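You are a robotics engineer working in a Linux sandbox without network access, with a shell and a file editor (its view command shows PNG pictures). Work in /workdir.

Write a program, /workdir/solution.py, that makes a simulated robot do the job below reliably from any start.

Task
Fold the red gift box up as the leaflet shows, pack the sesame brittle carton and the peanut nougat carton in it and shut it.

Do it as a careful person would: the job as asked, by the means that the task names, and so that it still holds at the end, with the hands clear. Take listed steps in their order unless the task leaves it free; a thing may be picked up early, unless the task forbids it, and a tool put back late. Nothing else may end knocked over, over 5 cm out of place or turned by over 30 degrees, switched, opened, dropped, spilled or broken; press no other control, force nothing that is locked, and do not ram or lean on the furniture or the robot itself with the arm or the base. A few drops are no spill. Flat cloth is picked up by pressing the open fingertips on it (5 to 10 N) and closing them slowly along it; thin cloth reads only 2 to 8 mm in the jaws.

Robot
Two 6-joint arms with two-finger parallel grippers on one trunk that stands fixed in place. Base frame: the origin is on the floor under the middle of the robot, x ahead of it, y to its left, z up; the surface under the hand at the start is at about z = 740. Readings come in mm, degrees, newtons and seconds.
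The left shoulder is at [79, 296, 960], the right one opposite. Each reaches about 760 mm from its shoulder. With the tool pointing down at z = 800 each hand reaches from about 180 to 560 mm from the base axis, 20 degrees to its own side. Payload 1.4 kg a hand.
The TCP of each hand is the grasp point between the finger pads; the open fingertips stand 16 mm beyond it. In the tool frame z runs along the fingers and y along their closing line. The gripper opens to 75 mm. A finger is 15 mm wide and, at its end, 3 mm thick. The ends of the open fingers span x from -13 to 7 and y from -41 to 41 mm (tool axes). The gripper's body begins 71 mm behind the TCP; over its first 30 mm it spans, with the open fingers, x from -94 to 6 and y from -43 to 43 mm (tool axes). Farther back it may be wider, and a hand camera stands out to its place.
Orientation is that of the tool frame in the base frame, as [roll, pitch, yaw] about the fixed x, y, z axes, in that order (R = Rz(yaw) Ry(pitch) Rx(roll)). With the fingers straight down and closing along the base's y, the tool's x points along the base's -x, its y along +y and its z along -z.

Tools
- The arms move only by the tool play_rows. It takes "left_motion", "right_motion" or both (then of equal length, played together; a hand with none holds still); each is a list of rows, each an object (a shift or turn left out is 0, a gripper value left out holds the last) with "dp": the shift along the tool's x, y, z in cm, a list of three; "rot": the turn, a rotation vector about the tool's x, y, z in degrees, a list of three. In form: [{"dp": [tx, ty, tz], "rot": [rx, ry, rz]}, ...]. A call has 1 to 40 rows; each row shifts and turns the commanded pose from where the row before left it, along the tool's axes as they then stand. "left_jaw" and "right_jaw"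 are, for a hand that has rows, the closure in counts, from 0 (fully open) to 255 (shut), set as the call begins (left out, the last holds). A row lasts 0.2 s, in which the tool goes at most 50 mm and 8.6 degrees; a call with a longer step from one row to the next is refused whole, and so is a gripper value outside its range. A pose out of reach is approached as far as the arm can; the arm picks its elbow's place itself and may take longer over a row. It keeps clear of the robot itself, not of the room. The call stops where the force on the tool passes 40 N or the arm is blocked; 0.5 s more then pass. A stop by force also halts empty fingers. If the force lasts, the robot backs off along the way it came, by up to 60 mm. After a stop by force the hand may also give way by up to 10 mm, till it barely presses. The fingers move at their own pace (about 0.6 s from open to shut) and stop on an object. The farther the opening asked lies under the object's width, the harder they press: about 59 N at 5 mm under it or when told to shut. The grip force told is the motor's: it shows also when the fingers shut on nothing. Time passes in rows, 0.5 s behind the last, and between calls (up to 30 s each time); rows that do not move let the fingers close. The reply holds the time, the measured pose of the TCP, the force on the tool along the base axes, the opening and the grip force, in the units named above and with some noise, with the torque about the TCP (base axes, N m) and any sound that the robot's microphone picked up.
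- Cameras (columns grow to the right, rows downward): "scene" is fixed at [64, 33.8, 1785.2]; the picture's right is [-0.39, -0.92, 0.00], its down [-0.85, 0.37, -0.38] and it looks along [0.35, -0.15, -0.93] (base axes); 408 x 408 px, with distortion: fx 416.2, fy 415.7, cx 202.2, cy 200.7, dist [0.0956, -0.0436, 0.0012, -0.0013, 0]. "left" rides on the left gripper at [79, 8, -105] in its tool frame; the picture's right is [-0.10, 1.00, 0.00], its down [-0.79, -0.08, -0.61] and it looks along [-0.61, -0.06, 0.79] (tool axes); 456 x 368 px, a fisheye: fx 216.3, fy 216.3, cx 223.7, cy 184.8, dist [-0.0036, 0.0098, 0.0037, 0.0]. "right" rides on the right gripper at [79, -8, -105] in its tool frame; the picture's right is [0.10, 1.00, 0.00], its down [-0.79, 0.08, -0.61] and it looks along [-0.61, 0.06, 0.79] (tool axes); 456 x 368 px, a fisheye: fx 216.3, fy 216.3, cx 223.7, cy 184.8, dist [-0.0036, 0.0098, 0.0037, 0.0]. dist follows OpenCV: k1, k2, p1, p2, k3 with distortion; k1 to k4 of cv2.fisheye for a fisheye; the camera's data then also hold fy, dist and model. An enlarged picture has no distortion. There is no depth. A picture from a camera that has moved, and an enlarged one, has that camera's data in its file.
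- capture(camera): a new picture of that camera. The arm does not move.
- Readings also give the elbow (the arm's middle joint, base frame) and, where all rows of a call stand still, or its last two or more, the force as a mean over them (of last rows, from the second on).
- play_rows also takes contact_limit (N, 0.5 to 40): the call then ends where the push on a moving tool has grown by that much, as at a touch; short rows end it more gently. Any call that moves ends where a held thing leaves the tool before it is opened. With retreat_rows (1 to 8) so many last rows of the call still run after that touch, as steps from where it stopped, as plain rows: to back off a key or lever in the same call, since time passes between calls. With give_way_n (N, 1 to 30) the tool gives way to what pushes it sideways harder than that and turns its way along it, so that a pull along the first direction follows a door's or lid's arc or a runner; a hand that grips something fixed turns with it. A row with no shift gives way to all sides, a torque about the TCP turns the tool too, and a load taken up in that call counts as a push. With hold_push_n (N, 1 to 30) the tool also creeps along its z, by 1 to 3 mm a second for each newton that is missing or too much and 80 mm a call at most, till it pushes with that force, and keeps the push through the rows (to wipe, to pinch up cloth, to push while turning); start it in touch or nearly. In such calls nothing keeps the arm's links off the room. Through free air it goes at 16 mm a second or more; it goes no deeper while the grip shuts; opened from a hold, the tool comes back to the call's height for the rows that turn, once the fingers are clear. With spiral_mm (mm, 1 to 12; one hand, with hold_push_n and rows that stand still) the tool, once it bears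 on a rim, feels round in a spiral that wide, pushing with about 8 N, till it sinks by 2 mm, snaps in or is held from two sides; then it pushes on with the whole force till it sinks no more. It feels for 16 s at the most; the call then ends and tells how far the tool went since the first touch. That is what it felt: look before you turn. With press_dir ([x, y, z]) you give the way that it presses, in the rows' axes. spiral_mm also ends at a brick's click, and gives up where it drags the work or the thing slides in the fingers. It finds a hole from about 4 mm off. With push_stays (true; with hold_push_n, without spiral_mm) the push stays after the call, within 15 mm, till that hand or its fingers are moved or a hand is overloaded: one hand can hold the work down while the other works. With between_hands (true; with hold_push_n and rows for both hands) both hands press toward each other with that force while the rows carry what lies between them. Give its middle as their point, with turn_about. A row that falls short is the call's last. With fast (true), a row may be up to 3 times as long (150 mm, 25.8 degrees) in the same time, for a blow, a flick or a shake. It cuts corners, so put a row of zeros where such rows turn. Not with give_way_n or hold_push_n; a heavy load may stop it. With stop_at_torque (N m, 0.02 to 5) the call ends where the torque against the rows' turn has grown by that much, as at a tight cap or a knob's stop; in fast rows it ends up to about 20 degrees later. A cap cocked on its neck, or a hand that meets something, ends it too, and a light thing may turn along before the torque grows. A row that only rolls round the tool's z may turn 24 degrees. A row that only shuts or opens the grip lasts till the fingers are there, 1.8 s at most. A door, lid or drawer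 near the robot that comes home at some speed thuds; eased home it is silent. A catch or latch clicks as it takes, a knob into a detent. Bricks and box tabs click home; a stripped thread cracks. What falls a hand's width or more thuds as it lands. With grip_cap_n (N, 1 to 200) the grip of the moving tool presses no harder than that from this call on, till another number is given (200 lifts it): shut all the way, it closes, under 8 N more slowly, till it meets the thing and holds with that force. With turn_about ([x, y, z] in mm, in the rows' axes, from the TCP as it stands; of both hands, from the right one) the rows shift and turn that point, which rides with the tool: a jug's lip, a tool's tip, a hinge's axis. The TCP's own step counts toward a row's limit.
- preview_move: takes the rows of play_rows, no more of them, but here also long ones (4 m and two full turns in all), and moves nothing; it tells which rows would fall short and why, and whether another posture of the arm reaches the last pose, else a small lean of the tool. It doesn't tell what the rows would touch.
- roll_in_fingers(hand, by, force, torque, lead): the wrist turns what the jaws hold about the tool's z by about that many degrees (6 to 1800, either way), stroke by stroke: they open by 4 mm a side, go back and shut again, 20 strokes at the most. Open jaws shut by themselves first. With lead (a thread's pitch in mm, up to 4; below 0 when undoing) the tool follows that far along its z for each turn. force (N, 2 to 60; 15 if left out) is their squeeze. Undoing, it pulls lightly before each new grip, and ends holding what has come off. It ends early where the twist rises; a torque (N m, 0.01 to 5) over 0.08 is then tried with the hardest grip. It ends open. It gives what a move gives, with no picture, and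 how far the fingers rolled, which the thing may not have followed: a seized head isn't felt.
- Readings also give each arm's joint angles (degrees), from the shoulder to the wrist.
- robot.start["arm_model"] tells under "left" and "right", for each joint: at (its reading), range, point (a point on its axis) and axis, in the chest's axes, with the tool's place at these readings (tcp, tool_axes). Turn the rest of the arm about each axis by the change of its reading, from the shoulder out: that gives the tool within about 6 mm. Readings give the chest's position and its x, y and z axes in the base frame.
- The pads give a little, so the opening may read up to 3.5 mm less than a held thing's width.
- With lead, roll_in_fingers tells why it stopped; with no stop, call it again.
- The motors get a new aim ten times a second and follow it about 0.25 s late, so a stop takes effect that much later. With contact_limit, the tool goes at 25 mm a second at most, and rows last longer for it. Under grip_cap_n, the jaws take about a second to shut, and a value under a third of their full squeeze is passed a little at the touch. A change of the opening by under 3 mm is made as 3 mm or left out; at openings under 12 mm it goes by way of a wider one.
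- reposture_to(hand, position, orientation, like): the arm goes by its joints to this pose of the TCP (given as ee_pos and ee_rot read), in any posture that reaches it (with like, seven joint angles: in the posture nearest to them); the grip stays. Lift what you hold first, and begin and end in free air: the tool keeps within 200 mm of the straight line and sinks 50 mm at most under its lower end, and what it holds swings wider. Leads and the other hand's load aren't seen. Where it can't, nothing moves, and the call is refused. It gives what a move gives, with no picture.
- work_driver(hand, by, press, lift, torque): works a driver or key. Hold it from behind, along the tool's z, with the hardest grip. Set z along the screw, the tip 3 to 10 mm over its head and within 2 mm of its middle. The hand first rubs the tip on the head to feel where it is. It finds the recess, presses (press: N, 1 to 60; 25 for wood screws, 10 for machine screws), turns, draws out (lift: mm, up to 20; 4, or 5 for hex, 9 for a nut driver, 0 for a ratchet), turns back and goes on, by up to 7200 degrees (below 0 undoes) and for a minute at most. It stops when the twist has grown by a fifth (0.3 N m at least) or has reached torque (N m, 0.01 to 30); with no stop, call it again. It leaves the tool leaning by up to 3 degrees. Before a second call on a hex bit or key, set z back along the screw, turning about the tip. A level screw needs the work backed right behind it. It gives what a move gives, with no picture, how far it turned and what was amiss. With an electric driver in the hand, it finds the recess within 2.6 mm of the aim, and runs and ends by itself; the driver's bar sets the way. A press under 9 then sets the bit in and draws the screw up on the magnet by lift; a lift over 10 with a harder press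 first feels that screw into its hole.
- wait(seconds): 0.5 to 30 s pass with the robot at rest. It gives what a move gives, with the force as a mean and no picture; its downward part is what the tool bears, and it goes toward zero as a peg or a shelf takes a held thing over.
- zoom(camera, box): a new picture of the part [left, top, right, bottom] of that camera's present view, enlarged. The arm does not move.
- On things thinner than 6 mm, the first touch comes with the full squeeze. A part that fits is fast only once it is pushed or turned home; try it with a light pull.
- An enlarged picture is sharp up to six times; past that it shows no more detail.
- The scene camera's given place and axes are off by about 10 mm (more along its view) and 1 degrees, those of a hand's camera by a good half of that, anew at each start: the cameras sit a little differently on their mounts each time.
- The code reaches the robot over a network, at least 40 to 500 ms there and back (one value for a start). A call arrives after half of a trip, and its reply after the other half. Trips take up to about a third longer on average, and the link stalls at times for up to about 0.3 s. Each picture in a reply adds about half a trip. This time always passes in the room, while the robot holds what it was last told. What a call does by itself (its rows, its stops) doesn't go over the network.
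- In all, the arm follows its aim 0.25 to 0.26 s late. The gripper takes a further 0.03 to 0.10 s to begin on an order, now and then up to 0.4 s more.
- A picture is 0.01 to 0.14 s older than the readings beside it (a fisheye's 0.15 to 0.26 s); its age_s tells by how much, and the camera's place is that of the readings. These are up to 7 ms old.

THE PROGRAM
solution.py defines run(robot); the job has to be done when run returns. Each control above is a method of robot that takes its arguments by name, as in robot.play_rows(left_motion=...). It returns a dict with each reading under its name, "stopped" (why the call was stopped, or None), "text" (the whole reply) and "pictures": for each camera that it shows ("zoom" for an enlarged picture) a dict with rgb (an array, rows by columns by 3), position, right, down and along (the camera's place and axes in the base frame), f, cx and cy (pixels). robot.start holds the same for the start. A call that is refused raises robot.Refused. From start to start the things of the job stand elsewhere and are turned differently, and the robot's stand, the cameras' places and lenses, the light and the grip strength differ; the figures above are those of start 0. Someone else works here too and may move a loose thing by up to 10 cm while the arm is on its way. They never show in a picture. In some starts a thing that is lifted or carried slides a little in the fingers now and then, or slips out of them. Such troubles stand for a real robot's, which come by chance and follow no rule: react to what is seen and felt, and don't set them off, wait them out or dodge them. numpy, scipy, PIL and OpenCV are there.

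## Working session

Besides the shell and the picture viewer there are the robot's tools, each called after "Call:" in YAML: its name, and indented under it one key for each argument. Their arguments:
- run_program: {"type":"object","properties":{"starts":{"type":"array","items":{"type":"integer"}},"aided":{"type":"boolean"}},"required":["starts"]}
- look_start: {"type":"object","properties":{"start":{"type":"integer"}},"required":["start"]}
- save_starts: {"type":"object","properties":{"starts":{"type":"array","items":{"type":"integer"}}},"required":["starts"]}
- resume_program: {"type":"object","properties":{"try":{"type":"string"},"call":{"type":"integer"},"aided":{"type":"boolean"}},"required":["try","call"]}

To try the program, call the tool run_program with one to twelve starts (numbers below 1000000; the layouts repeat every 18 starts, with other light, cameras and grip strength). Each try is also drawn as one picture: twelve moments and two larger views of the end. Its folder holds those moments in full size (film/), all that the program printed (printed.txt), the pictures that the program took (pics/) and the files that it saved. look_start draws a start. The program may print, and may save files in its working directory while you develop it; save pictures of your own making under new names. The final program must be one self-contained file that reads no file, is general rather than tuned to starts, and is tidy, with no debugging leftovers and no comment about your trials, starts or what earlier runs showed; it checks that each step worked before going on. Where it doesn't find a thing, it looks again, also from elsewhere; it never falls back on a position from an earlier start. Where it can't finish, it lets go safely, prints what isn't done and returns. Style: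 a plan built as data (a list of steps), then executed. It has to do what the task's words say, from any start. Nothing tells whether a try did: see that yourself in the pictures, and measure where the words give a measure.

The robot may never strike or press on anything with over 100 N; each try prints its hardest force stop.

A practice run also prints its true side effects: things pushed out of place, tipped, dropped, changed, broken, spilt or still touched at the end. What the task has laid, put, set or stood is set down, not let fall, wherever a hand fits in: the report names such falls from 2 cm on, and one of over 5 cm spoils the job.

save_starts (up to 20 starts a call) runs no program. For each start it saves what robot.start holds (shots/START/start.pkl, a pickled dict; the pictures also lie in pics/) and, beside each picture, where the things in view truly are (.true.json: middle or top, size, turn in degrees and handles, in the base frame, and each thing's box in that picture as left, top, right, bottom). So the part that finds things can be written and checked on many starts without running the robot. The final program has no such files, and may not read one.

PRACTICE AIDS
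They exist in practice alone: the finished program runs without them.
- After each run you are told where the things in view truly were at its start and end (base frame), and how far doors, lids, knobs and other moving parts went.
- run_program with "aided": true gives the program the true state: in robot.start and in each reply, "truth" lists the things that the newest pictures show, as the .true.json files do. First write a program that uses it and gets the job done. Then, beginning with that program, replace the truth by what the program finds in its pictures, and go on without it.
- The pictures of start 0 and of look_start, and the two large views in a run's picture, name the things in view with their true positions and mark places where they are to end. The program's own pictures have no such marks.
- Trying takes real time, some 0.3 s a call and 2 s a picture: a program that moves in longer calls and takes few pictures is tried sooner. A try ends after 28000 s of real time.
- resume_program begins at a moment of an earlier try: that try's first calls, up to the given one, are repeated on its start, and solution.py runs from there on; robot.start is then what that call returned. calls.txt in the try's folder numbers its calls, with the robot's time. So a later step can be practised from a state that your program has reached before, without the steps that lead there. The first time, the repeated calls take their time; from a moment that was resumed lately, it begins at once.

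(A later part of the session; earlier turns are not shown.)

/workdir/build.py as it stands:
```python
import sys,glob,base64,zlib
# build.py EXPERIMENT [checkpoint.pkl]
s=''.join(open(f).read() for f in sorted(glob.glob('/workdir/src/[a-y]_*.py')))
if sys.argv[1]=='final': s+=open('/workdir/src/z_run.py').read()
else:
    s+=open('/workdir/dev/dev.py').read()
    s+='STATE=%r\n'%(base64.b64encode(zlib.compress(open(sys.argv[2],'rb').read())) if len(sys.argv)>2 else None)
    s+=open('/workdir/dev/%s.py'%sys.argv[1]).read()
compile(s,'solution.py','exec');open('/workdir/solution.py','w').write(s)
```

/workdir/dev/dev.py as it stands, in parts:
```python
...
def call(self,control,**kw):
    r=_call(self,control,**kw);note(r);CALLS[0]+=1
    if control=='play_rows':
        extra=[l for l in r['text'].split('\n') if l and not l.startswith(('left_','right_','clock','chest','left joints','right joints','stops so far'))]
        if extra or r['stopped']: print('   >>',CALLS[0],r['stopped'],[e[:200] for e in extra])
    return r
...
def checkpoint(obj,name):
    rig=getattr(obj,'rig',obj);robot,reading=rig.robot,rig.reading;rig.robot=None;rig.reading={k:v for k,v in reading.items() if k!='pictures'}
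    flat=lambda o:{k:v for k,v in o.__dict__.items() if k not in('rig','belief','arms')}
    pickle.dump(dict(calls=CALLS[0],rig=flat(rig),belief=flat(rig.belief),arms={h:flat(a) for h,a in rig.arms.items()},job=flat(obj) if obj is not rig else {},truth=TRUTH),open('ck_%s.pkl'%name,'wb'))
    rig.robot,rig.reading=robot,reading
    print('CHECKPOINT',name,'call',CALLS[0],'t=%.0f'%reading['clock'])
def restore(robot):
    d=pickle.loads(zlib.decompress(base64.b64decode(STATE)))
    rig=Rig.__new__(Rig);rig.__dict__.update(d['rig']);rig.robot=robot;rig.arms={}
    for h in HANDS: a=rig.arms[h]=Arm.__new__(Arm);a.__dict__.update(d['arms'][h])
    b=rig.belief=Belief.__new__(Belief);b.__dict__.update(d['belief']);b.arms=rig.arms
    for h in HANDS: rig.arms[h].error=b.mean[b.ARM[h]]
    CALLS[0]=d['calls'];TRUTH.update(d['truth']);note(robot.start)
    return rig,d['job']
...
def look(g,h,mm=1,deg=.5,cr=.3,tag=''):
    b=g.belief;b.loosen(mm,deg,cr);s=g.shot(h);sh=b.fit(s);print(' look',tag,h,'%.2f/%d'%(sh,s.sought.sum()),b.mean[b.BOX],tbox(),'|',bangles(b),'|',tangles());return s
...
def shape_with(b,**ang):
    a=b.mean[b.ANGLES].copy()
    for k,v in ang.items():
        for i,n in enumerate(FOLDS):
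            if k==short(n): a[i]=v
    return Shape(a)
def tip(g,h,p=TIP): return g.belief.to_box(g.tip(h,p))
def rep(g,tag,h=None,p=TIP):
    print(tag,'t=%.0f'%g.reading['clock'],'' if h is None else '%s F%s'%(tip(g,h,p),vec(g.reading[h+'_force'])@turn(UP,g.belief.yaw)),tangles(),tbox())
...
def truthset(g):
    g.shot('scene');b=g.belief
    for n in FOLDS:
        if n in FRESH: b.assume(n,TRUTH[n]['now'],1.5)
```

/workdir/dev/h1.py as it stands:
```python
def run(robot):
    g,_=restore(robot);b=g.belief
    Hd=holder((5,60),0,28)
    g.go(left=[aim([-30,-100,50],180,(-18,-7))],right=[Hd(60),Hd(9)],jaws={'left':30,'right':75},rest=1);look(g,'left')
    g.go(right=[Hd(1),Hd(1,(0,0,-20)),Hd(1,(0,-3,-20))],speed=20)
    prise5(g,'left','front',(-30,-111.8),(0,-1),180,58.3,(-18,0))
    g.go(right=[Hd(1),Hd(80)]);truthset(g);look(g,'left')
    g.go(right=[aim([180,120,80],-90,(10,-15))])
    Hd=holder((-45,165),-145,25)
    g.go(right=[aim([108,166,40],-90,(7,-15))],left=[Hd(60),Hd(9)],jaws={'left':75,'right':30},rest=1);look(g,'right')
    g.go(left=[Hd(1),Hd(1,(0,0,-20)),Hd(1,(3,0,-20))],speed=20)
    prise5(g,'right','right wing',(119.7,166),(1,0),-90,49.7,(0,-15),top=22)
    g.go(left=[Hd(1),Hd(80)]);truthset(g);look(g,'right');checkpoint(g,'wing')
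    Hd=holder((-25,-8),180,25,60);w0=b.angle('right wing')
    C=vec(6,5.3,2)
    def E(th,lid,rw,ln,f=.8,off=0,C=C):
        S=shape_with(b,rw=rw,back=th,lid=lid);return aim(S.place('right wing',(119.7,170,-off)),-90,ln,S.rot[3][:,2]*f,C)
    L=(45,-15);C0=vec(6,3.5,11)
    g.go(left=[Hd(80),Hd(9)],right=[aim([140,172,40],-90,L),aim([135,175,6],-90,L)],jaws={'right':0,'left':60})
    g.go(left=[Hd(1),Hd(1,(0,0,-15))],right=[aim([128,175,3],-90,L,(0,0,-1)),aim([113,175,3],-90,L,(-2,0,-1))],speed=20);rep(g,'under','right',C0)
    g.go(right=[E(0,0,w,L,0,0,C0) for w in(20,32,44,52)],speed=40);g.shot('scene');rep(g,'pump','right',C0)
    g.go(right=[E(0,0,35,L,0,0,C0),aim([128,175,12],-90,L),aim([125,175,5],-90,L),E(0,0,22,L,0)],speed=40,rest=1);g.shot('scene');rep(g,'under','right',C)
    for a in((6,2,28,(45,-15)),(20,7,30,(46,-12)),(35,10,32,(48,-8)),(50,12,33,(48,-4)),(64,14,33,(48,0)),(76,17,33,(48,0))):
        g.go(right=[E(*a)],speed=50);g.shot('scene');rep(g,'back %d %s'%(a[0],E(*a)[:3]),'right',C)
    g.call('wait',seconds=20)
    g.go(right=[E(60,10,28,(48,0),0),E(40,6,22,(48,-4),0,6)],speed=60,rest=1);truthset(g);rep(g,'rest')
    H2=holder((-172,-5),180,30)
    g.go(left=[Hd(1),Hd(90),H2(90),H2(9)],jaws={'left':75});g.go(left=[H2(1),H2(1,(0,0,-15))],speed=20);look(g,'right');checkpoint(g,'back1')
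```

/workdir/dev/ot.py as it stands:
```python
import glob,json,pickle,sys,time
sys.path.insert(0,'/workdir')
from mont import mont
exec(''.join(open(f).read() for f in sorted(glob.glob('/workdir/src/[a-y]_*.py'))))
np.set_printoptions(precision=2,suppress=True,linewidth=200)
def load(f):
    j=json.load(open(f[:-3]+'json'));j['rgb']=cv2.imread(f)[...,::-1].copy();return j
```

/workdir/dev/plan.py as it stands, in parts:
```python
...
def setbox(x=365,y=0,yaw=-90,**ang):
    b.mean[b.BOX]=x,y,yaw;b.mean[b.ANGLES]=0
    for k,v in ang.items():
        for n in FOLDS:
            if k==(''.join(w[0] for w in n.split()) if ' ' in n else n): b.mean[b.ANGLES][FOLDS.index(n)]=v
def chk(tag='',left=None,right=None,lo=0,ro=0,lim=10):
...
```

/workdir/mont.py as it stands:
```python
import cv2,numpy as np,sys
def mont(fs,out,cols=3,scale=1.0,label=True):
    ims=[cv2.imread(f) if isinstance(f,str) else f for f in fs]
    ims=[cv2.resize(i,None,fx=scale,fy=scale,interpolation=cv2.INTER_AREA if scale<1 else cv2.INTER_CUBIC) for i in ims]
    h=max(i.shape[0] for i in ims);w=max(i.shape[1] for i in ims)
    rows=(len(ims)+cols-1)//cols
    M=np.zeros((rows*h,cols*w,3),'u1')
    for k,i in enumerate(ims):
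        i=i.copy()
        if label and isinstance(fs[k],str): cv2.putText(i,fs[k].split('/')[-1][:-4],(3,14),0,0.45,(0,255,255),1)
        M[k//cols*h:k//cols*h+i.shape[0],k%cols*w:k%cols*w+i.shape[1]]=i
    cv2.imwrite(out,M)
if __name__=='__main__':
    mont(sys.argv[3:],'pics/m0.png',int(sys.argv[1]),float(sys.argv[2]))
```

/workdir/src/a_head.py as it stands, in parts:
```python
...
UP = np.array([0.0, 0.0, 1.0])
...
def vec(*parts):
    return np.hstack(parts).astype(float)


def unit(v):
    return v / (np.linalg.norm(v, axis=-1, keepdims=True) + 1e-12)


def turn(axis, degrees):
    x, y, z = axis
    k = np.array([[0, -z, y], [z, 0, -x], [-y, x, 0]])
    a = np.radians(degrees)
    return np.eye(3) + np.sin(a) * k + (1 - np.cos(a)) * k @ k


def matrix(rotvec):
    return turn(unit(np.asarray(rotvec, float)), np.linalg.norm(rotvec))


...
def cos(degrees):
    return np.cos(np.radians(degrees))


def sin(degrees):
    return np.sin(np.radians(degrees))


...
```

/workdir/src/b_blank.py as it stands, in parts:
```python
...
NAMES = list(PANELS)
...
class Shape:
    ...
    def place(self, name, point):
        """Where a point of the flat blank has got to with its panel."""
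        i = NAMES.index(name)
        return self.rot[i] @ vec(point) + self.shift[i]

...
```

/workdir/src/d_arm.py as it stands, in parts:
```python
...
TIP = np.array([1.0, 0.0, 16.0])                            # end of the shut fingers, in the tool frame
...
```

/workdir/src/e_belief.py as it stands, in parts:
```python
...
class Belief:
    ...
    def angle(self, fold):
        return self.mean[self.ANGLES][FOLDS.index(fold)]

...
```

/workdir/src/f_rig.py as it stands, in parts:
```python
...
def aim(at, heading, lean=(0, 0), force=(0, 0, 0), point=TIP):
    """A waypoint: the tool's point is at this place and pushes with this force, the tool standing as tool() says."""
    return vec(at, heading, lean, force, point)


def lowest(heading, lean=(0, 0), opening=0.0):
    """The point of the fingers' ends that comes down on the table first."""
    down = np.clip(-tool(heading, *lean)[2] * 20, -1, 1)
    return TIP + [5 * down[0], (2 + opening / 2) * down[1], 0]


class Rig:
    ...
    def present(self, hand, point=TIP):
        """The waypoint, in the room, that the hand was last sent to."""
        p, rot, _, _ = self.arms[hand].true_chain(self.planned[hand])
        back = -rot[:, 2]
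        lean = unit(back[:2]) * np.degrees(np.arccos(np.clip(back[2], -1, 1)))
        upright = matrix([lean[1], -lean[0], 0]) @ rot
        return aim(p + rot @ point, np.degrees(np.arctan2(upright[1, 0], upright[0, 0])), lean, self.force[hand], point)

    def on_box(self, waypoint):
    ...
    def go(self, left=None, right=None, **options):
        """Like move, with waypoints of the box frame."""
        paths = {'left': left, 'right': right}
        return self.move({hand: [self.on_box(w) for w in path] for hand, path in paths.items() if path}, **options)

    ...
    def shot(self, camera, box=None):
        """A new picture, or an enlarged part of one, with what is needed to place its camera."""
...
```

```bash
cd /workdir; python3 - <<'EOF'
s=open('src/f_rig.py').read()
s=s.replace('''def lowest(heading''','''def aim_axes(at, rot, force=(0, 0, 0), point=TIP):
    """Like aim, for a tool whose axes are given."""
    back = -rot[:, 2]
    lean = unit(back[:2]) * np.degrees(np.arccos(np.clip(back[2], -1, 1)))
    upright = matrix([lean[1], -lean[0], 0]) @ rot
    return aim(at, np.degrees(np.arctan2(upright[1, 0], upright[0, 0])), lean, force, point)


def lowest(heading''')
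s=s.replace('''        back = -rot[:, 2]
        lean = unit(back[:2]) * np.degrees(np.arccos(np.clip(back[2], -1, 1)))
        upright = matrix([lean[1], -lean[0], 0]) @ rot
        return aim(p + rot @ point, np.degrees(np.arctan2(upright[1, 0], upright[0, 0])), lean, self.force[hand], point)
''','''        return aim_axes(p + rot @ point, rot, self.force[hand], point)
''')
open('src/f_rig.py','w').write(s)
EOF
cat > /tmp/p1.py <<'EOF'
exec(open('/workdir/dev/plan.py').read())
def holder(at,heading,lean):
    lean=lean*vec(cos(heading),sin(heading));return aim(vec(at,1),heading,lean,(0,0,-15),lowest(heading,lean))
def G(ga,p=(95,168)):
    S=b.shape;R=S.rot[NAMES.index('right wing')]@turn(UP,ga)@np.array([[0,0,-1],[-1,0,0],[0,1,0.]])
    return aim_axes(S.place('right wing',(*p,.8)),R)
for cx in(290,395):
  for ga,path in((-15,[(0,0,45),(20,0,45),(40,5,45),(60,5,45),(75,0,45),(100,-25,45)]),(30,[(35,0,25),(35,0,40)]),(45,[(35,0,25),(35,0,40),(60,0,40),(90,0,40),(120,-25,40),(143,-45,40),(143,-45,20),(90,-10,-10)])):
    for th,la,w in path:
        setbox(cx,back=th,lid=la,rw=w,front=25);W=G(ga)
        chk('%d g%d %s %s'%(cx,ga,(th,la,w),W[:6]),left=holder((-172,-5),180,30),right=W,lo=75,ro=2,lim=8)
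EOF
python3 /tmp/p1.py | sed 's/tip\/right_wing=-[0-9]* //;s/finger\/right_wing=-*[0-9]* //;s/| cmd room.*| r room/| r room/'
```

```text
290 g-15 (0, 0, 45) [ 88. 168.  18. -96.  44. -17.] | r room 50(J5) tip/right_wing=0 | gap 248 finger-plate cmd 248 finger-plate
290 g-15 (20, 0, 45) [ 88. 155.  57. -88.  46. -32.] | r room 45(J3) tip/right_wing=0 | gap 232 finger-tip cmd 232 finger-tip
290 g-15 (40, 5, 45) [ 88. 125.  91. -76.  52. -51.] | r room 17(J4) tip/right_wing=0 | gap 217 finger-tip cmd 217 finger-tip
290 g-15 (60, 5, 45) [ 88.  90. 110. -64.  59. -63.] | cmd room 27 dev 41 | l room 29(J3)  | r UNREACH
290 g-15 (75, 0, 45) [ 88.  66. 116. -57.  65. -69.] | cmd room 27 dev 41 | l room 29(J3)  | r UNREACH
290 g-15 (100, -25, 45) [ 88.  41. 117. -57.  65. -69.] | cmd room 27 dev 41 | l room 29(J3) finger/left_wing=3 | r UNREACH
290 g30 (35, 0, 25) [ 93. 141.  75. -52.  52.  13.] | r room 32(J4) tip/right_wing=0 | gap 230 finger-tip cmd 230 finger-tip
290 g30 (35, 0, 40) [ 89. 138.  80. -62.  42.   6.] | r room 43(J4) tip/right_wing=0 | gap 225 finger-tip cmd 225 finger-tip
290 g45 (35, 0, 25) [ 93. 141.  75. -45.  42.  27.] | cmd room 27 dev 41 | l room 29(J3)  | r UNREACH
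290 g45 (35, 0, 40) [ 89. 138.  80. -57.  34.  20.] | r room 12(J4) tip/right_wing=0 | gap 225 finger-tip cmd 225 finger-tip
290 g45 (60, 0, 40) [ 89.  97. 108. -49.  33.  -2.] | r room 53(J4) tip/right_wing=0 | gap 211 finger-tip cmd 211 finger-tip
290 g45 (90, 0, 40) [ 89.  37. 115. -40.  34. -29.] | r room 29(J3) tip/right_wing=0 | gap 206 finger-tip cmd 206 finger-tip
290 g45 (120, -25, 40) [ 89.   4. 106. -38.  35. -33.] | r room 18(J3) tip/right_wing=0 | gap 207 plate-plate cmd 207 plate-plate
290 g45 (143, -45, 40) [ 89. -17.  89. -37.  35. -36.] | r room 11(J3) tip/right_wing=0 | gap 198 finger-plate cmd 198 finger-plate
290 g45 (143, -45, 20) [ 93.  -9.  90. -17.  43. -22.] | r room 16(J3) tip/right_wing=0 | gap 210 plate-finger cmd 210 plate-finger
290 g45 (90, -10, -10) [ 95.  68. 114.   6.  45.  16.] | r room 37(J4) tip/right_wing=0 | gap 213 finger-tip cmd 213 finger-tip
395 g-15 (0, 0, 45) [ 88. 168.  18. -96.  44. -17.] | r room 48(J5) tip/right_wing=0 | gap 248 finger-plate cmd 248 finger-plate
395 g-15 (20, 0, 45) [ 88. 155.  57. -88.  46. -32.] | r room 52(J5) tip/right_wing=0 | gap 232 finger-tip cmd 232 finger-tip
395 g-15 (40, 5, 45) [ 88. 125.  91. -76.  52. -51.] | r room 33(J4) tip/right_wing=0 | gap 217 finger-tip cmd 217 finger-tip
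395 g-15 (60, 5, 45) [ 88.  90. 110. -64.  59. -63.] | cmd room 44 dev 50 | l room 44(J6)  | r UNREACH
395 g-15 (75, 0, 45) [ 88.  66. 116. -57.  65. -69.] | cmd room 44 dev 50 | l room 44(J6)  | r UNREACH
395 g-15 (100, -25, 45) [ 88.  41. 117. -57.  65. -69.] | cmd room 44 dev 50 | l room 44(J6) finger/left_wing=3 | r UNREACH
395 g30 (35, 0, 25) [ 93. 141.  75. -52.  52.  13.] | cmd room 44 dev 50 | l room 44(J6)  | r UNREACH
395 g30 (35, 0, 40) [ 89. 138.  80. -62.  42.   6.] | cmd room 44 dev 50 | l room 44(J6)  | r UNREACH
395 g45 (35, 0, 25) [ 93. 141.  75. -45.  42.  27.] | cmd room 44 dev 50 | l room 44(J6)  | r UNREACH
395 g45 (35, 0, 40) [ 89. 138.  80. -57.  34.  20.] | cmd room 44 dev 50 | l room 44(J6)  | r UNREACH
395 g45 (60, 0, 40) [ 89.  97. 108. -49.  33.  -2.] | r room 36(J4) tip/right_wing=0 | gap 211 finger-tip cmd 211 finger-tip
395 g45 (90, 0, 40) [ 89.  37. 115. -40.  34. -29.] | r room 51(J3) tip/right_wing=0 | gap 206 finger-tip cmd 206 finger-tip
395 g45 (120, -25, 40) [ 89.   4. 106. -38.  35. -33.] | r room 37(J3) tip/right_wing=0 | gap 207 plate-plate cmd 207 plate-plate
395 g45 (143, -45, 40) [ 89. -17.  89. -37.  35. -36.] | r room 29(J3) tip/right_wing=0 | gap 198 finger-plate cmd 198 finger-plate
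395 g45 (143, -45, 20) [ 93.  -9.  90. -17.  43. -22.] | r room 37(J3) tip/right_wing=0 | gap 210 plate-finger cmd 210 plate-finger
395 g45 (90, -10, -10) [ 95.  68. 114.   6.  45.  16.] | r room 17(J4) tip/right_wing=0 | gap 213 finger-tip cmd 213 finger-tip
```

```bash
cd /workdir; cat > dev/h2.py <<'EOF'
def run(robot):
    g,_=restore(robot);b=g.belief
    Hd=holder((-45,165),-145,25);w0=b.angle('right wing');iw=NAMES.index('right wing')
    def G(th,la,w,ga,p=(98,166,.8),f=0,pt=(0,0,8),wt=None):
        S=shape_with(b,rw=w,back=th,lid=la);St=shape_with(b,rw=wt or w,back=th,lid=la)
        R=St.rot[iw]@turn(UP,ga)@np.array([[0,0,-1],[-1,0,0],[0,1,0.]])
        return aim_axes(S.place('right wing',p),R,S.rot[2][:,2]*f,vec(pt))
    op=24;lo=vec(1,-op/2,15.5);L=(43,-16)
    A=lambda x,z,F=(0,0,0):aim([x,166,z],-96,L,F,lo)
    g.go(left=[Hd(60),Hd(9)],right=[A(130,40),A(126,9)],jaws={'right':op})
    g.go(left=[Hd(1),Hd(1,(0,0,-12))],right=[A(125,2.5,(0,0,-1)),A(112,2.5,(-3,0,-1))],speed=20);rep(g,'under','right',lo)
    E=lambda w,d:G(0,0,w,-15,(119.7,166,0),0,lo-[0,0,d],45)
    g.go(right=[E(w,d) for w,d in((20,7),(30,9),(40,12),(46,16))],speed=40);g.shot('scene');rep(g,'pump','right',lo)
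    g.go(right=[G(0,0,46,-15,(98,166,0),0,(0,-op/2,8))],speed=40);g.shot('scene');rep(g,'deep','right',lo)
    g.go(right=[G(0,0,45,-15)],jaws={'right':0},grip_cap_n=5,speed=20,rest=5);g.shot('scene');g.shot('right');rep(g,'shut %s'%g.reading['right_opening'],'right',vec(0,0,8))
    H2=holder((-172,-5),180,30)
    g.go(left=[Hd(1),Hd(70),H2(70),H2(9)]);g.go(left=[H2(1),H2(1,(0,0,-15))],speed=20);checkpoint(g,'pinched')
    for a in((15,5,45,-12),(30,9,45,0),(45,11,45,15),(60,13,45,32),(75,15,42,48)):
        g.go(right=[G(*a,f=1)],speed=40);g.shot('scene');rep(g,'%s %s'%(a,G(*a)[:3]),'right',vec(0,0,8))
    g.go(right=[G(*a,f=1)],jaws={'right':0},grip_cap_n=200,rest=4);g.shot('right');checkpoint(g,'firm')
    for a in((90,0,42,48),(105,-12,42,48),(120,-25,42,48),(135,-37,42,48),(146,-45,42,48)):
        g.go(right=[G(*a,f=3)],speed=40);g.shot('scene');rep(g,'%s %s'%(a,G(*a)[:3]),'right',vec(0,0,8))
    g.call('wait',seconds=25)
    g.go(right=[G(*a) for a in((125,-35,35,48),(105,-26,30,48),(88,-20,25,48))],speed=40);g.shot('scene');rep(g,'back')
    g.go(right=[G(88,-20,25,48)],jaws={'right':30},rest=3);g.go(right=[G(88,-20,25,48,pt=(0,0,60))],rest=1);truthset(g);rep(g,'rest');look(g,'right');checkpoint(g,'back')
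EOF
python3 build.py h2 runs/034*/ck_wing.pkl
```

```text
(no output)
```

Call:
resume_program:
  try: "034_start14"
  call: 23
  aided: true

```text
start 14: the program ran to its end; ended at 132 s after 44 calls; force stops 0; side effects: gift box left inner is still touched; picture: runs/035_start14/film.png
truly, at the start (base frame, mm): red gift box middle [423.0, 9.0, 741.0], turned -83.0 degrees; sesame brittle carton middle [407.0, 272.0, 749.0], turned 161.0 degrees; red gift box inside top [427.0, 9.0, 742.0], turned -83.0 degrees; peanut nougat carton middle [515.0, 231.0, 749.0], turned -90.0 degrees; price ticket middle [436.0, -440.0, 768.0], turned -90.0 degrees; ticket rest middle [435.0, -440.0, 749.0], turned -90.0 degrees; catch cup middle [385.0, -549.0, 757.0], turned -82.0 degrees; wheel housing middle [515.0, -540.0, 783.0], turned -96.0 degrees; red gift box left inner wall middle [403.0, 177.0, 741.0], turned to 0.0 degrees (shut 90.0, open 0.0); red gift box left wall top middle [406.0, 147.0, 741.0], turned to 0.0 degrees (shut 90.0, open 0.0); red gift box left front ear middle [331.0, 98.0, 741.0], turned to -0.0 degrees (shut 90.0, open 0.0); red gift box left outer wall middle [410.0, 116.0, 741.0], turned to -0.0 degrees (shut 90.0, open 0.0); green lead middle [422.0, 440.0, 742.0]; dispenser stand middle [483.0, -680.0, 790.0], turned -90.0 degrees; red gift box left back ear middle [491.0, 117.0, 741.0], turned to 0.0 degrees (shut 90.0, open 0.0); red gift box front wall middle [342.0, -1.0, 741.0], turned to 0.0 degrees (shut 90.0, open 0.0)
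truly, at the end (base frame, mm): red gift box middle [426.0, 7.0, 741.0], turned -84.0 degrees; sesame brittle carton middle [407.0, 272.0, 749.0], turned 161.0 degrees; red gift box inside top [430.0, 8.0, 742.0], turned -84.0 degrees; peanut nougat carton middle [515.0, 231.0, 749.0], turned -90.0 degrees; red gift box left inner wall middle [407.0, 176.0, 741.0], turned to 0.6 degrees (shut 90.0, open 0.0); red gift box left wall top middle [410.0, 145.0, 741.0], turned to -0.5 degrees (shut 90.0, open 0.0); red gift box left outer wall middle [414.0, 114.0, 741.0], turned to -0.0 degrees (shut 90.0, open 0.0); red gift box left front ear middle [334.0, 97.0, 741.0], turned to -0.0 degrees (shut 90.0, open 0.0); red gift box left back ear middle [495.0, 115.0, 741.0], turned to -0.0 degrees (shut 90.0, open 0.0); red gift box right wall top middle [442.0, -131.0, 741.0], turned to -0.0 degrees (shut 90.0, open 0.0); red gift box right inner wall middle [445.0, -161.0, 741.0], turned to -0.0 degrees (shut 90.0, open 0.0); red gift box right outer wall middle [438.0, -99.0, 741.0], turned to 0.0 degrees (shut 90.0, open 0.0); red gift box right back ear middle [518.0, -82.0, 741.0], turned to 0.0 degrees (shut 90.0, open 0.0); red gift box front wall middle [344.0, -2.0, 741.0], turned to 0.0 degrees (shut 90.0, open 0.0); red gift box right front ear middle [357.0, -100.0, 741.0], turned to -0.0 degrees (shut 90.0, open 0.0); red gift box back wall middle [508.0, 17.0, 741.0], turned to 0.0 degrees (shut 90.0, open 0.0)
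truly, parts that move: red gift box left inner wall turns from 90 (shut) to 0 (open) degrees: 0 at the start, 0 to 0.6 on the way, 0.6 at the end; red gift box left wall top turns from 90 (shut) to 0 (open) degrees: 0 at the start, -0.5 to 0 on the way, -0.5 at the end; red gift box left front ear turns from 90 (shut) to 0 (open) degrees: -0 at the start, -0 to -0 on the way, -0 at the end; red gift box left outer wall turns from 90 (shut) to 0 (open) degrees: -0 at the start, -0.1 to -0 on the way, -0 at the end; red gift box left back ear turns from 90 (shut) to 0 (open) degrees: 0 at the start, 0 to 0 on the way, -0 at the end; red gift box front wall turns from 90 (shut) to 0 (open) degrees: 0 at the start, 0 to 0 on the way, 0 at the end; red gift box right inner wall turns from 90 (shut) to 0 (open) degrees: 0 at the start, 0 to 0 on the way, -0 at the end; red gift box right front ear turns from 90 (shut) to 0 (open) degrees: -0 at the start, -0 to -0 on the way, -0 at the end
under t=43 [11.9 21.  35.8] F[-1.   1.3 -0.2]  ([423.0, 9.0, 741.0], -83.0, 0)
pump t=46 [ 0.8 22.9 73.3] F[0.4 0.2 1.3]  ([423.0, 9.0, 741.0], -83.0, 0)
deep t=47 [-5.8 18.1 63.5] F[ 1.5 -1.   0.7]  ([423.0, 9.0, 741.0], -83.0, 0)
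shut 0.0 t=49 [ 2.  19.1 64.5] F[ 0.5 -0.7  0.7]  ([423.0, 9.0, 741.0], -83.0, 0)
   >> 66 None ['left hand out of reach, approached as far as the arm can: row 18 (row 18: joint 4 at its end (1 is at the shoulder); short by 5.0 mm and 1.0 degrees)']
CHECKPOINT pinched call 71 t=78
(15, 5, 45, -12) [ 89.8 154.   53. ] t=82 [ 88.2 153.   54.8] F[ 0.9 -2.9  0.5]  ([425.0, 7.0, 741.0], -84.0, 0)
(30, 9, 45, 0) [ 89.8 133.6  79.5] t=84 [ 88.2 134.3  81.5] F[-0.3  2.7 -1.2]  ([425.0, 7.0, 741.0], -84.0, 0)
(45, 11, 45, 15) [ 89.8 108.6  98.1] t=86 [ 86.9 106.3  98.5] F[-0.9  4.  -0.6]  ([426.0, 7.0, 741.0], -84.0, 0)
(60, 13, 45, 32) [ 89.8  79.5 108.9] t=88 [ 87.7  75.8 108.2] F[-1.3  4.4 -1. ]  ([426.0, 7.0, 741.0], -84.0, 0)
(75, 15, 42, 48) [ 90.8  49.8 111.3] t=89 [ 89.1  43.3 107.4] F[-1.2  2.6 -1.3]  ([426.0, 7.0, 741.0], -84.0, 0)
CHECKPOINT firm call 83 t=91
(90, 0, 42, 48) [ 90.8  34.8 113.3] t=93 [ 90.1  16.8 102.3] F[-1.1  2.5 -0.2]  ([426.0, 7.0, 741.0], -84.0, 0)
(105, -12, 42, 48) [ 90.8  16.9 110.3] t=94 [91.8 -6.  95. ] F[-1.2  2.9 -1.3]  ([426.0, 7.0, 741.0], -84.0, 0)
(120, -25, 42, 48) [ 90.8   1.  103.7] t=96 [ 94.1 -24.1  85.4] F[ 0.1  2.8 -0.7]  ([426.0, 7.0, 741.0], -84.0, 0)
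(135, -37, 42, 48) [ 90.8 -13.7  93.1] t=97 [ 96.5 -37.6  74.1] F[-1.   2.3 -1.3]  ([426.0, 7.0, 741.0], -84.0, 0)
(146, -45, 42, 48) [ 90.8 -23.4  83.1] t=99 [ 97.6 -46.3  61.4] F[0.5 0.4 1.4]  ([426.0, 7.0, 741.0], -84.0, 0)
back t=128   ([426.0, 7.0, 741.0], -84.0, 0)
rest t=131   ([426.0, 7.0, 741.0], -84.0, 0)
 look  right 0.20/250 [395.8  -0.2 -88.3] ([426.0, 7.0, 741.0], -84.0, 0) | rw=8.2(0.9) | 
CHECKPOINT back call 100 t=131
```

```bash
cd /workdir; head -70 runs/034*/calls.txt | cut -c1-110 | sed -n '28,62p'
```

```text
28 46.1 s play_rows
29 47.8 s play_rows
30 50.1 s play_rows
31 52.1 s play_rows
32 52.3 s capture
33 52.7 s capture
34 57.4 s play_rows
35 57.6 s capture
36 61.4 s play_rows
37 66.1 s play_rows
38 67.6 s play_rows
39 69.1 s play_rows
40 70.3 s play_rows
41 72.8 s play_rows
42 73.0 s capture
43 76.8 s play_rows
44 76.9 s capture
45 77.2 s capture
46 81.2 s play_rows
47 84.9 s play_rows
48 85.0 s capture
49 88.8 s play_rows
50 93.2 s play_rows
51 94.7 s play_rows
52 97.4 s play_rows
53 97.5 s capture
54 101.3 s play_rows
55 101.5 s capture
56 101.7 s capture
57 104.9 s play_rows
58 107.8 s play_rows
59 109.8 s play_rows
60 110.0 s capture
61 112.9 s play_rows
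62 113.1 s capture
```

Call:
resume_program:
  try: "034_start14"
  call: 56
  aided: true

```text
start 14: the program ran to its end; ended at 173 s after 40 calls; force stops 0; side effects: gift box left inner is still touched; picture: runs/036_start14/film.png
truly, at the start (base frame, mm): red gift box middle [423.0, 9.0, 741.0], turned -83.0 degrees; sesame brittle carton middle [407.0, 272.0, 749.0], turned 161.0 degrees; red gift box inside top [427.0, 9.0, 742.0], turned -83.0 degrees; peanut nougat carton middle [515.0, 231.0, 749.0], turned -90.0 degrees; price ticket middle [436.0, -440.0, 768.0], turned -90.0 degrees; ticket rest middle [435.0, -440.0, 749.0], turned -90.0 degrees; catch cup middle [385.0, -549.0, 757.0], turned -82.0 degrees; wheel housing middle [515.0, -540.0, 783.0], turned -96.0 degrees; red gift box left inner wall middle [403.0, 177.0, 741.0], turned to 0.0 degrees (shut 90.0, open 0.0); red gift box left wall top middle [406.0, 147.0, 741.0], turned to 0.0 degrees (shut 90.0, open 0.0); red gift box left front ear middle [331.0, 98.0, 741.0], turned to -0.0 degrees (shut 90.0, open 0.0); red gift box left outer wall middle [410.0, 116.0, 741.0], turned to -0.0 degrees (shut 90.0, open 0.0); green lead middle [422.0, 440.0, 742.0]; dispenser stand middle [483.0, -680.0, 790.0], turned -90.0 degrees; red gift box left back ear middle [491.0, 117.0, 741.0], turned to 0.0 degrees (shut 90.0, open 0.0); red gift box front wall middle [342.0, -1.0, 741.0], turned to 0.0 degrees (shut 90.0, open 0.0)
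truly, at the end (base frame, mm): red gift box middle [396.0, 0.0, 741.0], turned -88.0 degrees; sesame brittle carton middle [407.0, 272.0, 749.0], turned 161.0 degrees; red gift box inside top [400.0, 0.0, 742.0], turned -88.0 degrees; peanut nougat carton middle [515.0, 231.0, 749.0], turned -90.0 degrees; red gift box left inner wall middle [390.0, 169.0, 741.0], turned to 0.7 degrees (shut 90.0, open 0.0); red gift box left wall top middle [391.0, 139.0, 741.0], turned to -0.7 degrees (shut 90.0, open 0.0); red gift box left outer wall middle [392.0, 107.0, 741.0], turned to -0.0 degrees (shut 90.0, open 0.0); red gift box right lid wing middle [510.0, -86.0, 837.0], turned to 25.7 degrees (shut 90.0, open 0.0); red gift box left front ear middle [316.0, 97.0, 756.0], turned to 1.3 degrees (shut 90.0, open 0.0); red gift box left back ear middle [462.0, 101.0, 763.0], turned to -0.1 degrees (shut 90.0, open 0.0); red gift box right back ear middle [469.0, -97.0, 763.0], turned to 0.1 degrees (shut 90.0, open 0.0); red gift box lid middle [514.0, 4.0, 830.0], turned to 0.5 degrees (shut 90.0, open 0.0); red gift box tuck flap middle [560.0, 5.0, 894.0], turned to 0.1 degrees (shut 90.0, open 0.0); red gift box left lid wing middle [512.0, 95.0, 831.0], turned to -0.8 degrees (shut 90.0, open 0.0); red gift box right wall top middle [400.0, -139.0, 741.0], turned to 0.1 degrees (shut 90.0, open 0.0); red gift box right outer wall middle [399.0, -108.0, 741.0], turned to 0.0 degrees (shut 90.0, open 0.0)
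truly, parts that move: red gift box left inner wall turns from 90 (shut) to 0 (open) degrees: 0 at the start, 0 to 1.3 on the way, 0.7 at the end; red gift box left wall top turns from 90 (shut) to 0 (open) degrees: 0 at the start, -0.9 to 0.8 on the way, -0.7 at the end; red gift box left front ear turns from 90 (shut) to 0 (open) degrees: -0 at the start, -0 to 2.1 on the way, 1.3 at the end; red gift box left outer wall turns from 90 (shut) to 0 (open) degrees: -0 at the start, -0.1 to 4 on the way, -0 at the end; red gift box left back ear turns from 90 (shut) to 0 (open) degrees: 0 at the start, -2.4 to 1.6 on the way, -0.1 at the end; red gift box front wall turns from 90 (shut) to 0 (open) degrees: 0 at the start, 0 to 60.4 on the way, 31.5 at the end; red gift box right outer wall turns from 90 (shut) to 0 (open) degrees: -0 at the start, -0 to -0 on the way, 0 at the end; red gift box right wall top turns from 90 (shut) to 0 (open) degrees: 0.1 at the start, 0.1 to 0.1 on the way, 0.1 at the end
under t=107 [109.4 165.4   4.3] F[2.3 1.2 1.8] rw=12.6 ([395.0, 0.0, 741.0], -88.0, 0)
pump t=109 [101.6 166.4  13. ] F[ 1.8 -3.5 -0.6] rw=27.3 ([395.0, 0.0, 741.0], -88.0, 0)
deep t=110 [ 91.4 168.7  11.2] F[0.9 2.2 0.5] rw=34.6 ([395.0, 0.0, 741.0], -88.0, 0)
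shut 1.8 t=113 [ 88.1 165.8  20. ] F[-0.6 -2.5  2.4] rw=42.9 ([395.0, 0.0, 741.0], -88.0, 0)
CHECKPOINT pinched call 67 t=121
(15, 5, 45, -12) [ 89.8 154.   53. ] t=123 [ 87.3 157.2  57.9] F[-0.5  5.2 -1.9] back=9.0 lid=9.2 lo=2.4 li=1.1 lbe=1.4 rw=40.7 ([395.0, 0.0, 747.0], -88.0, 4)
(30, 9, 45, 0) [ 89.8 133.6  79.5] t=125 [ 85.  139.9  87.4] F[-1.8  1.8 -0.9] back=21.6 lid=14.6 lo=3.2 lt=0.8 li=1.3 lbe=1.4 rw=39.6 ([395.0, 0.0, 750.0], -88.0, 5)
(45, 11, 45, 15) [ 89.8 108.6  98.1] t=127 [ 84.2 114.7 105.6] F[-0.9  6.1 -0.7] back=38.1 lid=14.0 lo=4.0 li=0.9 lfe=2.1 lbe=1.6 rw=41.3 ([395.0, 0.0, 748.0], -88.0, 5)
(60, 13, 45, 32) [ 89.8  79.5 108.9] t=129 [ 85.   86.1 117.8] F[-0.   3.2 -0.4] back=53.6 lid=14.2 lo=3.6 li=0.9 lfe=1.7 rw=42.7 ([395.0, 0.0, 747.0], -88.0, 4)
(75, 15, 42, 48) [ 90.8  49.8 111.3] t=131 [ 88.7  54.5 118.5] F[-0.1  2.7  0.5] back=68.1 lid=17.8 lo=3.2 lt=-0.9 li=1.0 lfe=1.4 lbe=-0.8 rw=42.0 ([395.0, 0.0, 745.0], -88.0, 3)
CHECKPOINT firm call 79 t=133
(90, 0, 42, 48) [ 90.8  34.8 113.3] t=134 [ 87.9  41.1 121.8] F[1.3 5.7 1.9] back=80.0 lid=6.5 lo=2.1 lfe=1.4 lbe=-1.3 rw=42.6 ([395.0, 0.0, 746.0], -88.0, 3)
(105, -12, 42, 48) [ 90.8  16.9 110.3] t=136 [ 88.3  27.1 120.5] F[1.5 5.5 1.1] back=89.7 lid=0.9 lo=2.1 lfe=1.4 lbe=-1.8 rw=43.2 ([395.0, 0.0, 746.0], -88.0, 3)
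(120, -25, 42, 48) [ 90.8   1.  103.7] t=137 [ 88.7  14.7 117.3] F[1.5 4.8 2.2] lid=-4.9 lo=2.3 lfe=1.4 lbe=-2.4 rw=44.1 ([395.0, 0.0, 745.0], -88.0, 3)
(135, -37, 42, 48) [ 90.8 -13.7  93.1] t=139 [ 89.2   4.1 111.2] F[2.8 1.2 4. ] lid=-7.4 lo=2.2 lfe=1.4 lbe=-2.3 rw=45.2 ([395.0, 0.0, 744.0], -88.0, 2)
(146, -45, 42, 48) [ 90.8 -23.4  83.1] t=140 [ 88.7   1.9 108.1] F[ 6.9 -0.8 10.7] lid=-1.5 lo=1.7 lfe=1.4 lbe=-1.5 rw=47.1 ([395.0, 0.0, 743.0], -88.0, 2)
back t=170  back=71.0 lid=-2.9 lo=2.1 lfe=1.3 rw=24.0 ([396.0, 0.0, 746.0], -88.0, 3)
rest t=173  lfe=1.3 lw=-0.8 rw=25.7 ([396.0, 0.0, 741.0], -88.0, 0)
 look  right 0.43/251 [395.8  -0.2 -88.3] ([396.0, 0.0, 741.0], -88.0, 0) | front=31.7(1.1) rw=25.7(1.5) | lfe=1.3 lw=-0.8 rw=25.7
CHECKPOINT back call 96 t=173
```

```bash
cd /workdir; ls runs/036*/pics/*.png | tr '\n' ' '; python3 mont.py 4 1 $(ls runs/036*/pics/*.png | tail -12)
```

```text
runs/036_start14/pics/073_right.png runs/036_start14/pics/078_scene.png runs/036_start14/pics/080_scene.png runs/036_start14/pics/082_scene.png runs/036_start14/pics/083_right.png runs/036_start14/pics/088_scene.png runs/036_start14/pics/090_scene.png runs/036_start14/pics/092_scene.png runs/036_start14/pics/094_scene.png runs/036_start14/pics/096_scene.png runs/036_start14/pics/098_right.png runs/036_start14/pics/100_scene.png runs/036_start14/pics/102_scene.png runs/036_start14/pics/104_scene.png runs/036_start14/pics/106_scene.png runs/036_start14/pics/108_scene.png runs/036_start14/pics/112_scene.png runs/036_start14/pics/115_scene.png runs/036_start14/pics/116_right.png 
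```

View /workdir/pics/m0.png

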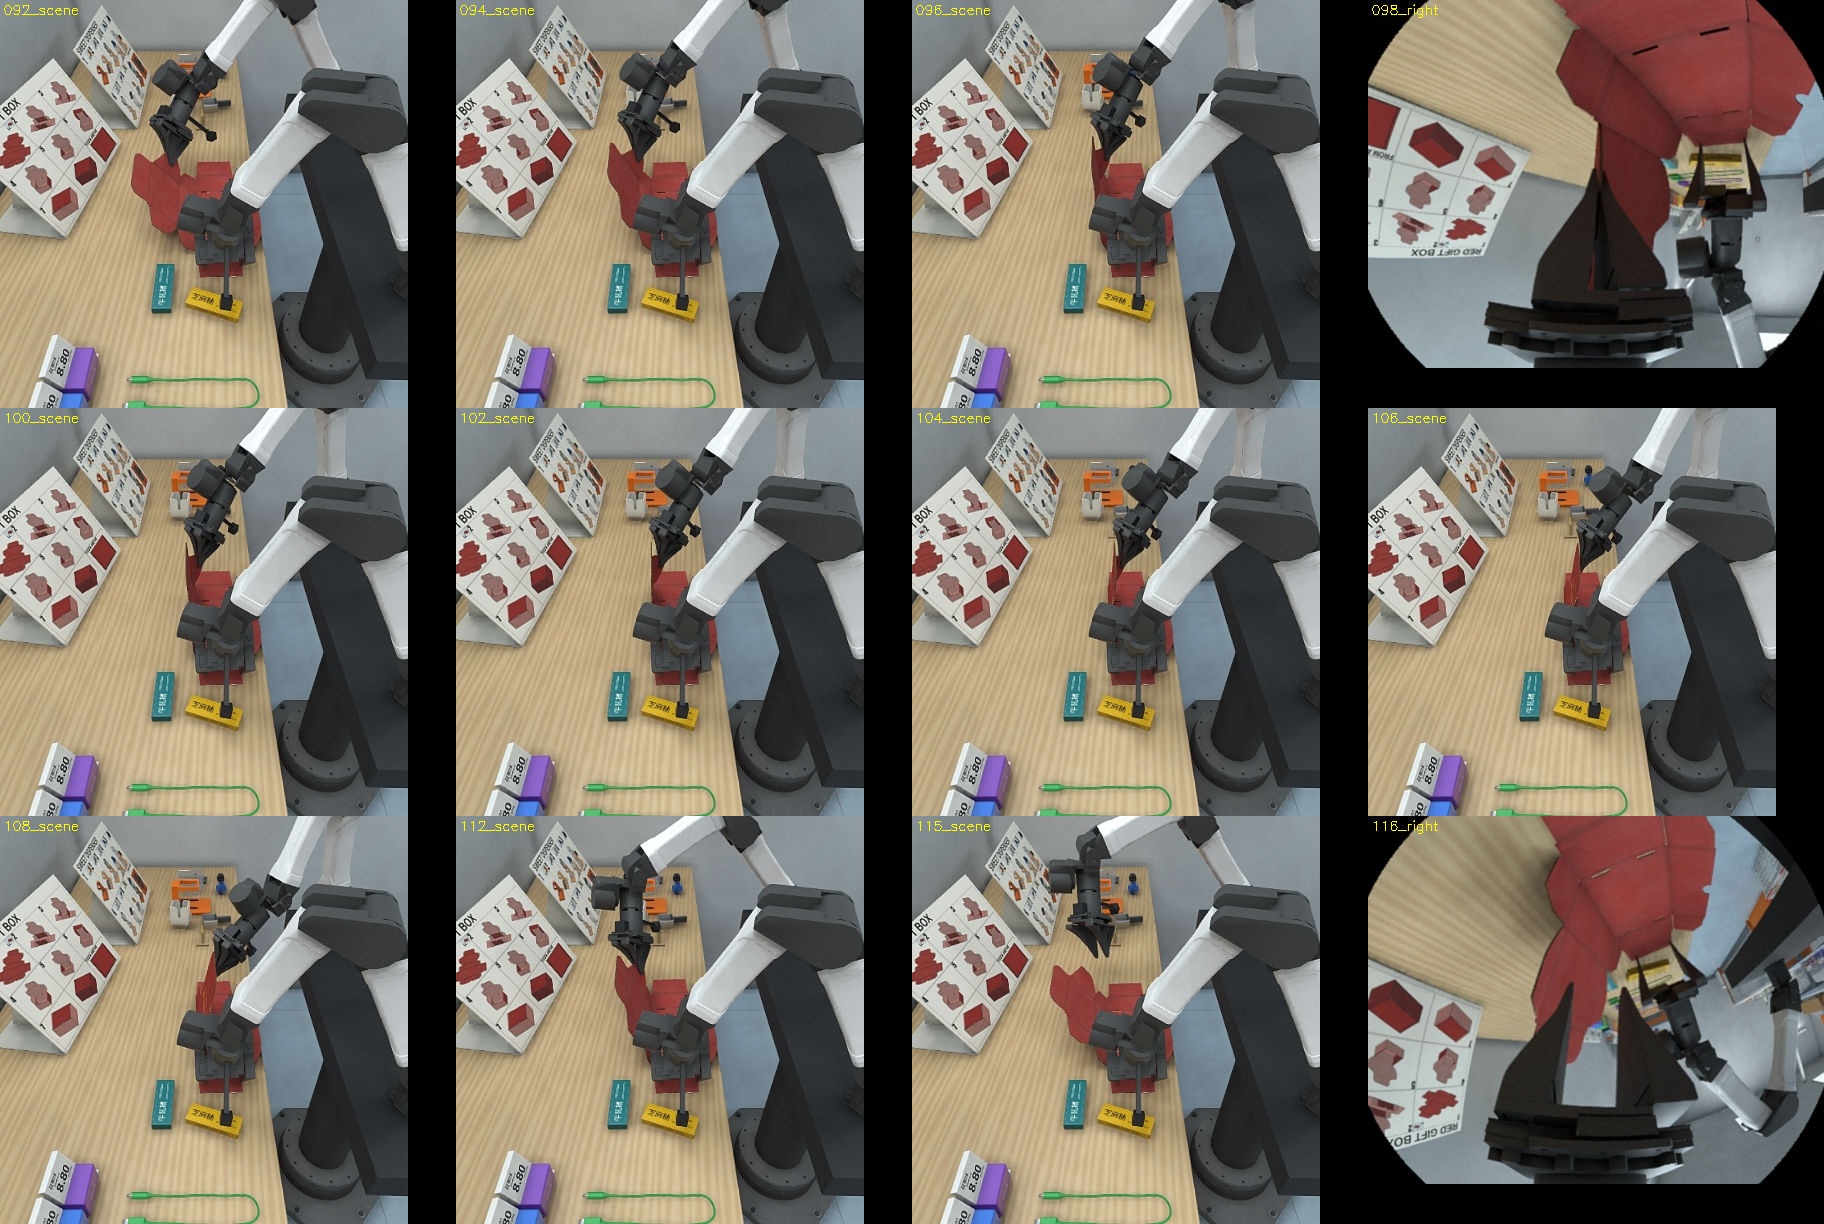

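```bash
cd /workdir; cat >> dev/dev.py <<'EOF'
def bend(g,h,pose,angles,f,tag='',top=9,extra=lambda:None):
    for a in angles:
        w=pose(a);t=unit(pose(a+1)[:3]-pose(a-1)[:3])
        for k in range(3):
            w[6:9]=f*t;g.go(**{h:[w]},speed=50)
            d=w[:3]-tip(g,h,w[9:]);lag=d@t
            print('  ',tag,a,'f=%.1f lag=%.1f'%(f,lag),d,vec(g.reading[h+'_force'])@turn(UP,g.belief.yaw))
            f=np.clip(f+np.clip(.12*lag,-1,1.2),0,top)
            if lag<5: break
        extra()
    return f
def G(b,th,la,w,ga,p=(98,166,.8),f=0,pt=(0,0,8),wt=None):
    iw=NAMES.index('right wing')
    S=shape_with(b,rw=w,back=th,lid=la);St=shape_with(b,rw=wt or w,back=th,lid=la)
    R=St.rot[iw]@turn(UP,ga)@np.array([[0,0,-1],[-1,0,0],[0,1,0.]])
    return aim_axes(S.place('right wing',p),R,S.rot[2][:,2]*f,vec(pt))
EOF
cat > dev/h3.py <<'EOF'
def run(robot):
    g,_=restore(robot);b=g.belief
    pose=lambda th:G(b,th,np.interp(th,[70,146],[87,103])-th,42,48)
    def ex(): g.shot('scene');g.shot('right');rep(g,'')
    bend(g,'right',pose,(85,97,109,121,132,143),3.5,extra=ex)
    g.call('wait',seconds=25)
    g.go(right=[G(b,*a) for a in((125,-33,35,48),(105,-24,30,48),(92,-18,25,48))],speed=40);ex()
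    g.go(right=[G(b,92,-18,25,48)],jaws={'right':30},rest=3);g.go(right=[G(b,92,-18,25,48,pt=(0,0,60)),aim([170,-20,150],-40,(20,-10))],rest=1);g.shot('right');truthset(g);rep(g,'rest');checkpoint(g,'back')
EOF
python3 build.py h3 runs/036*/ck_firm.pkl; grep -n . runs/036*/calls.txt | sed -n '76,82p'
```

```text
76:76 130.9 s play_rows
77:77 131.1 s capture
78:78 132.8 s play_rows
79:79 133.0 s capture
80:80 134.2 s play_rows
81:81 134.3 s capture
82:82 135.7 s play_rows
```

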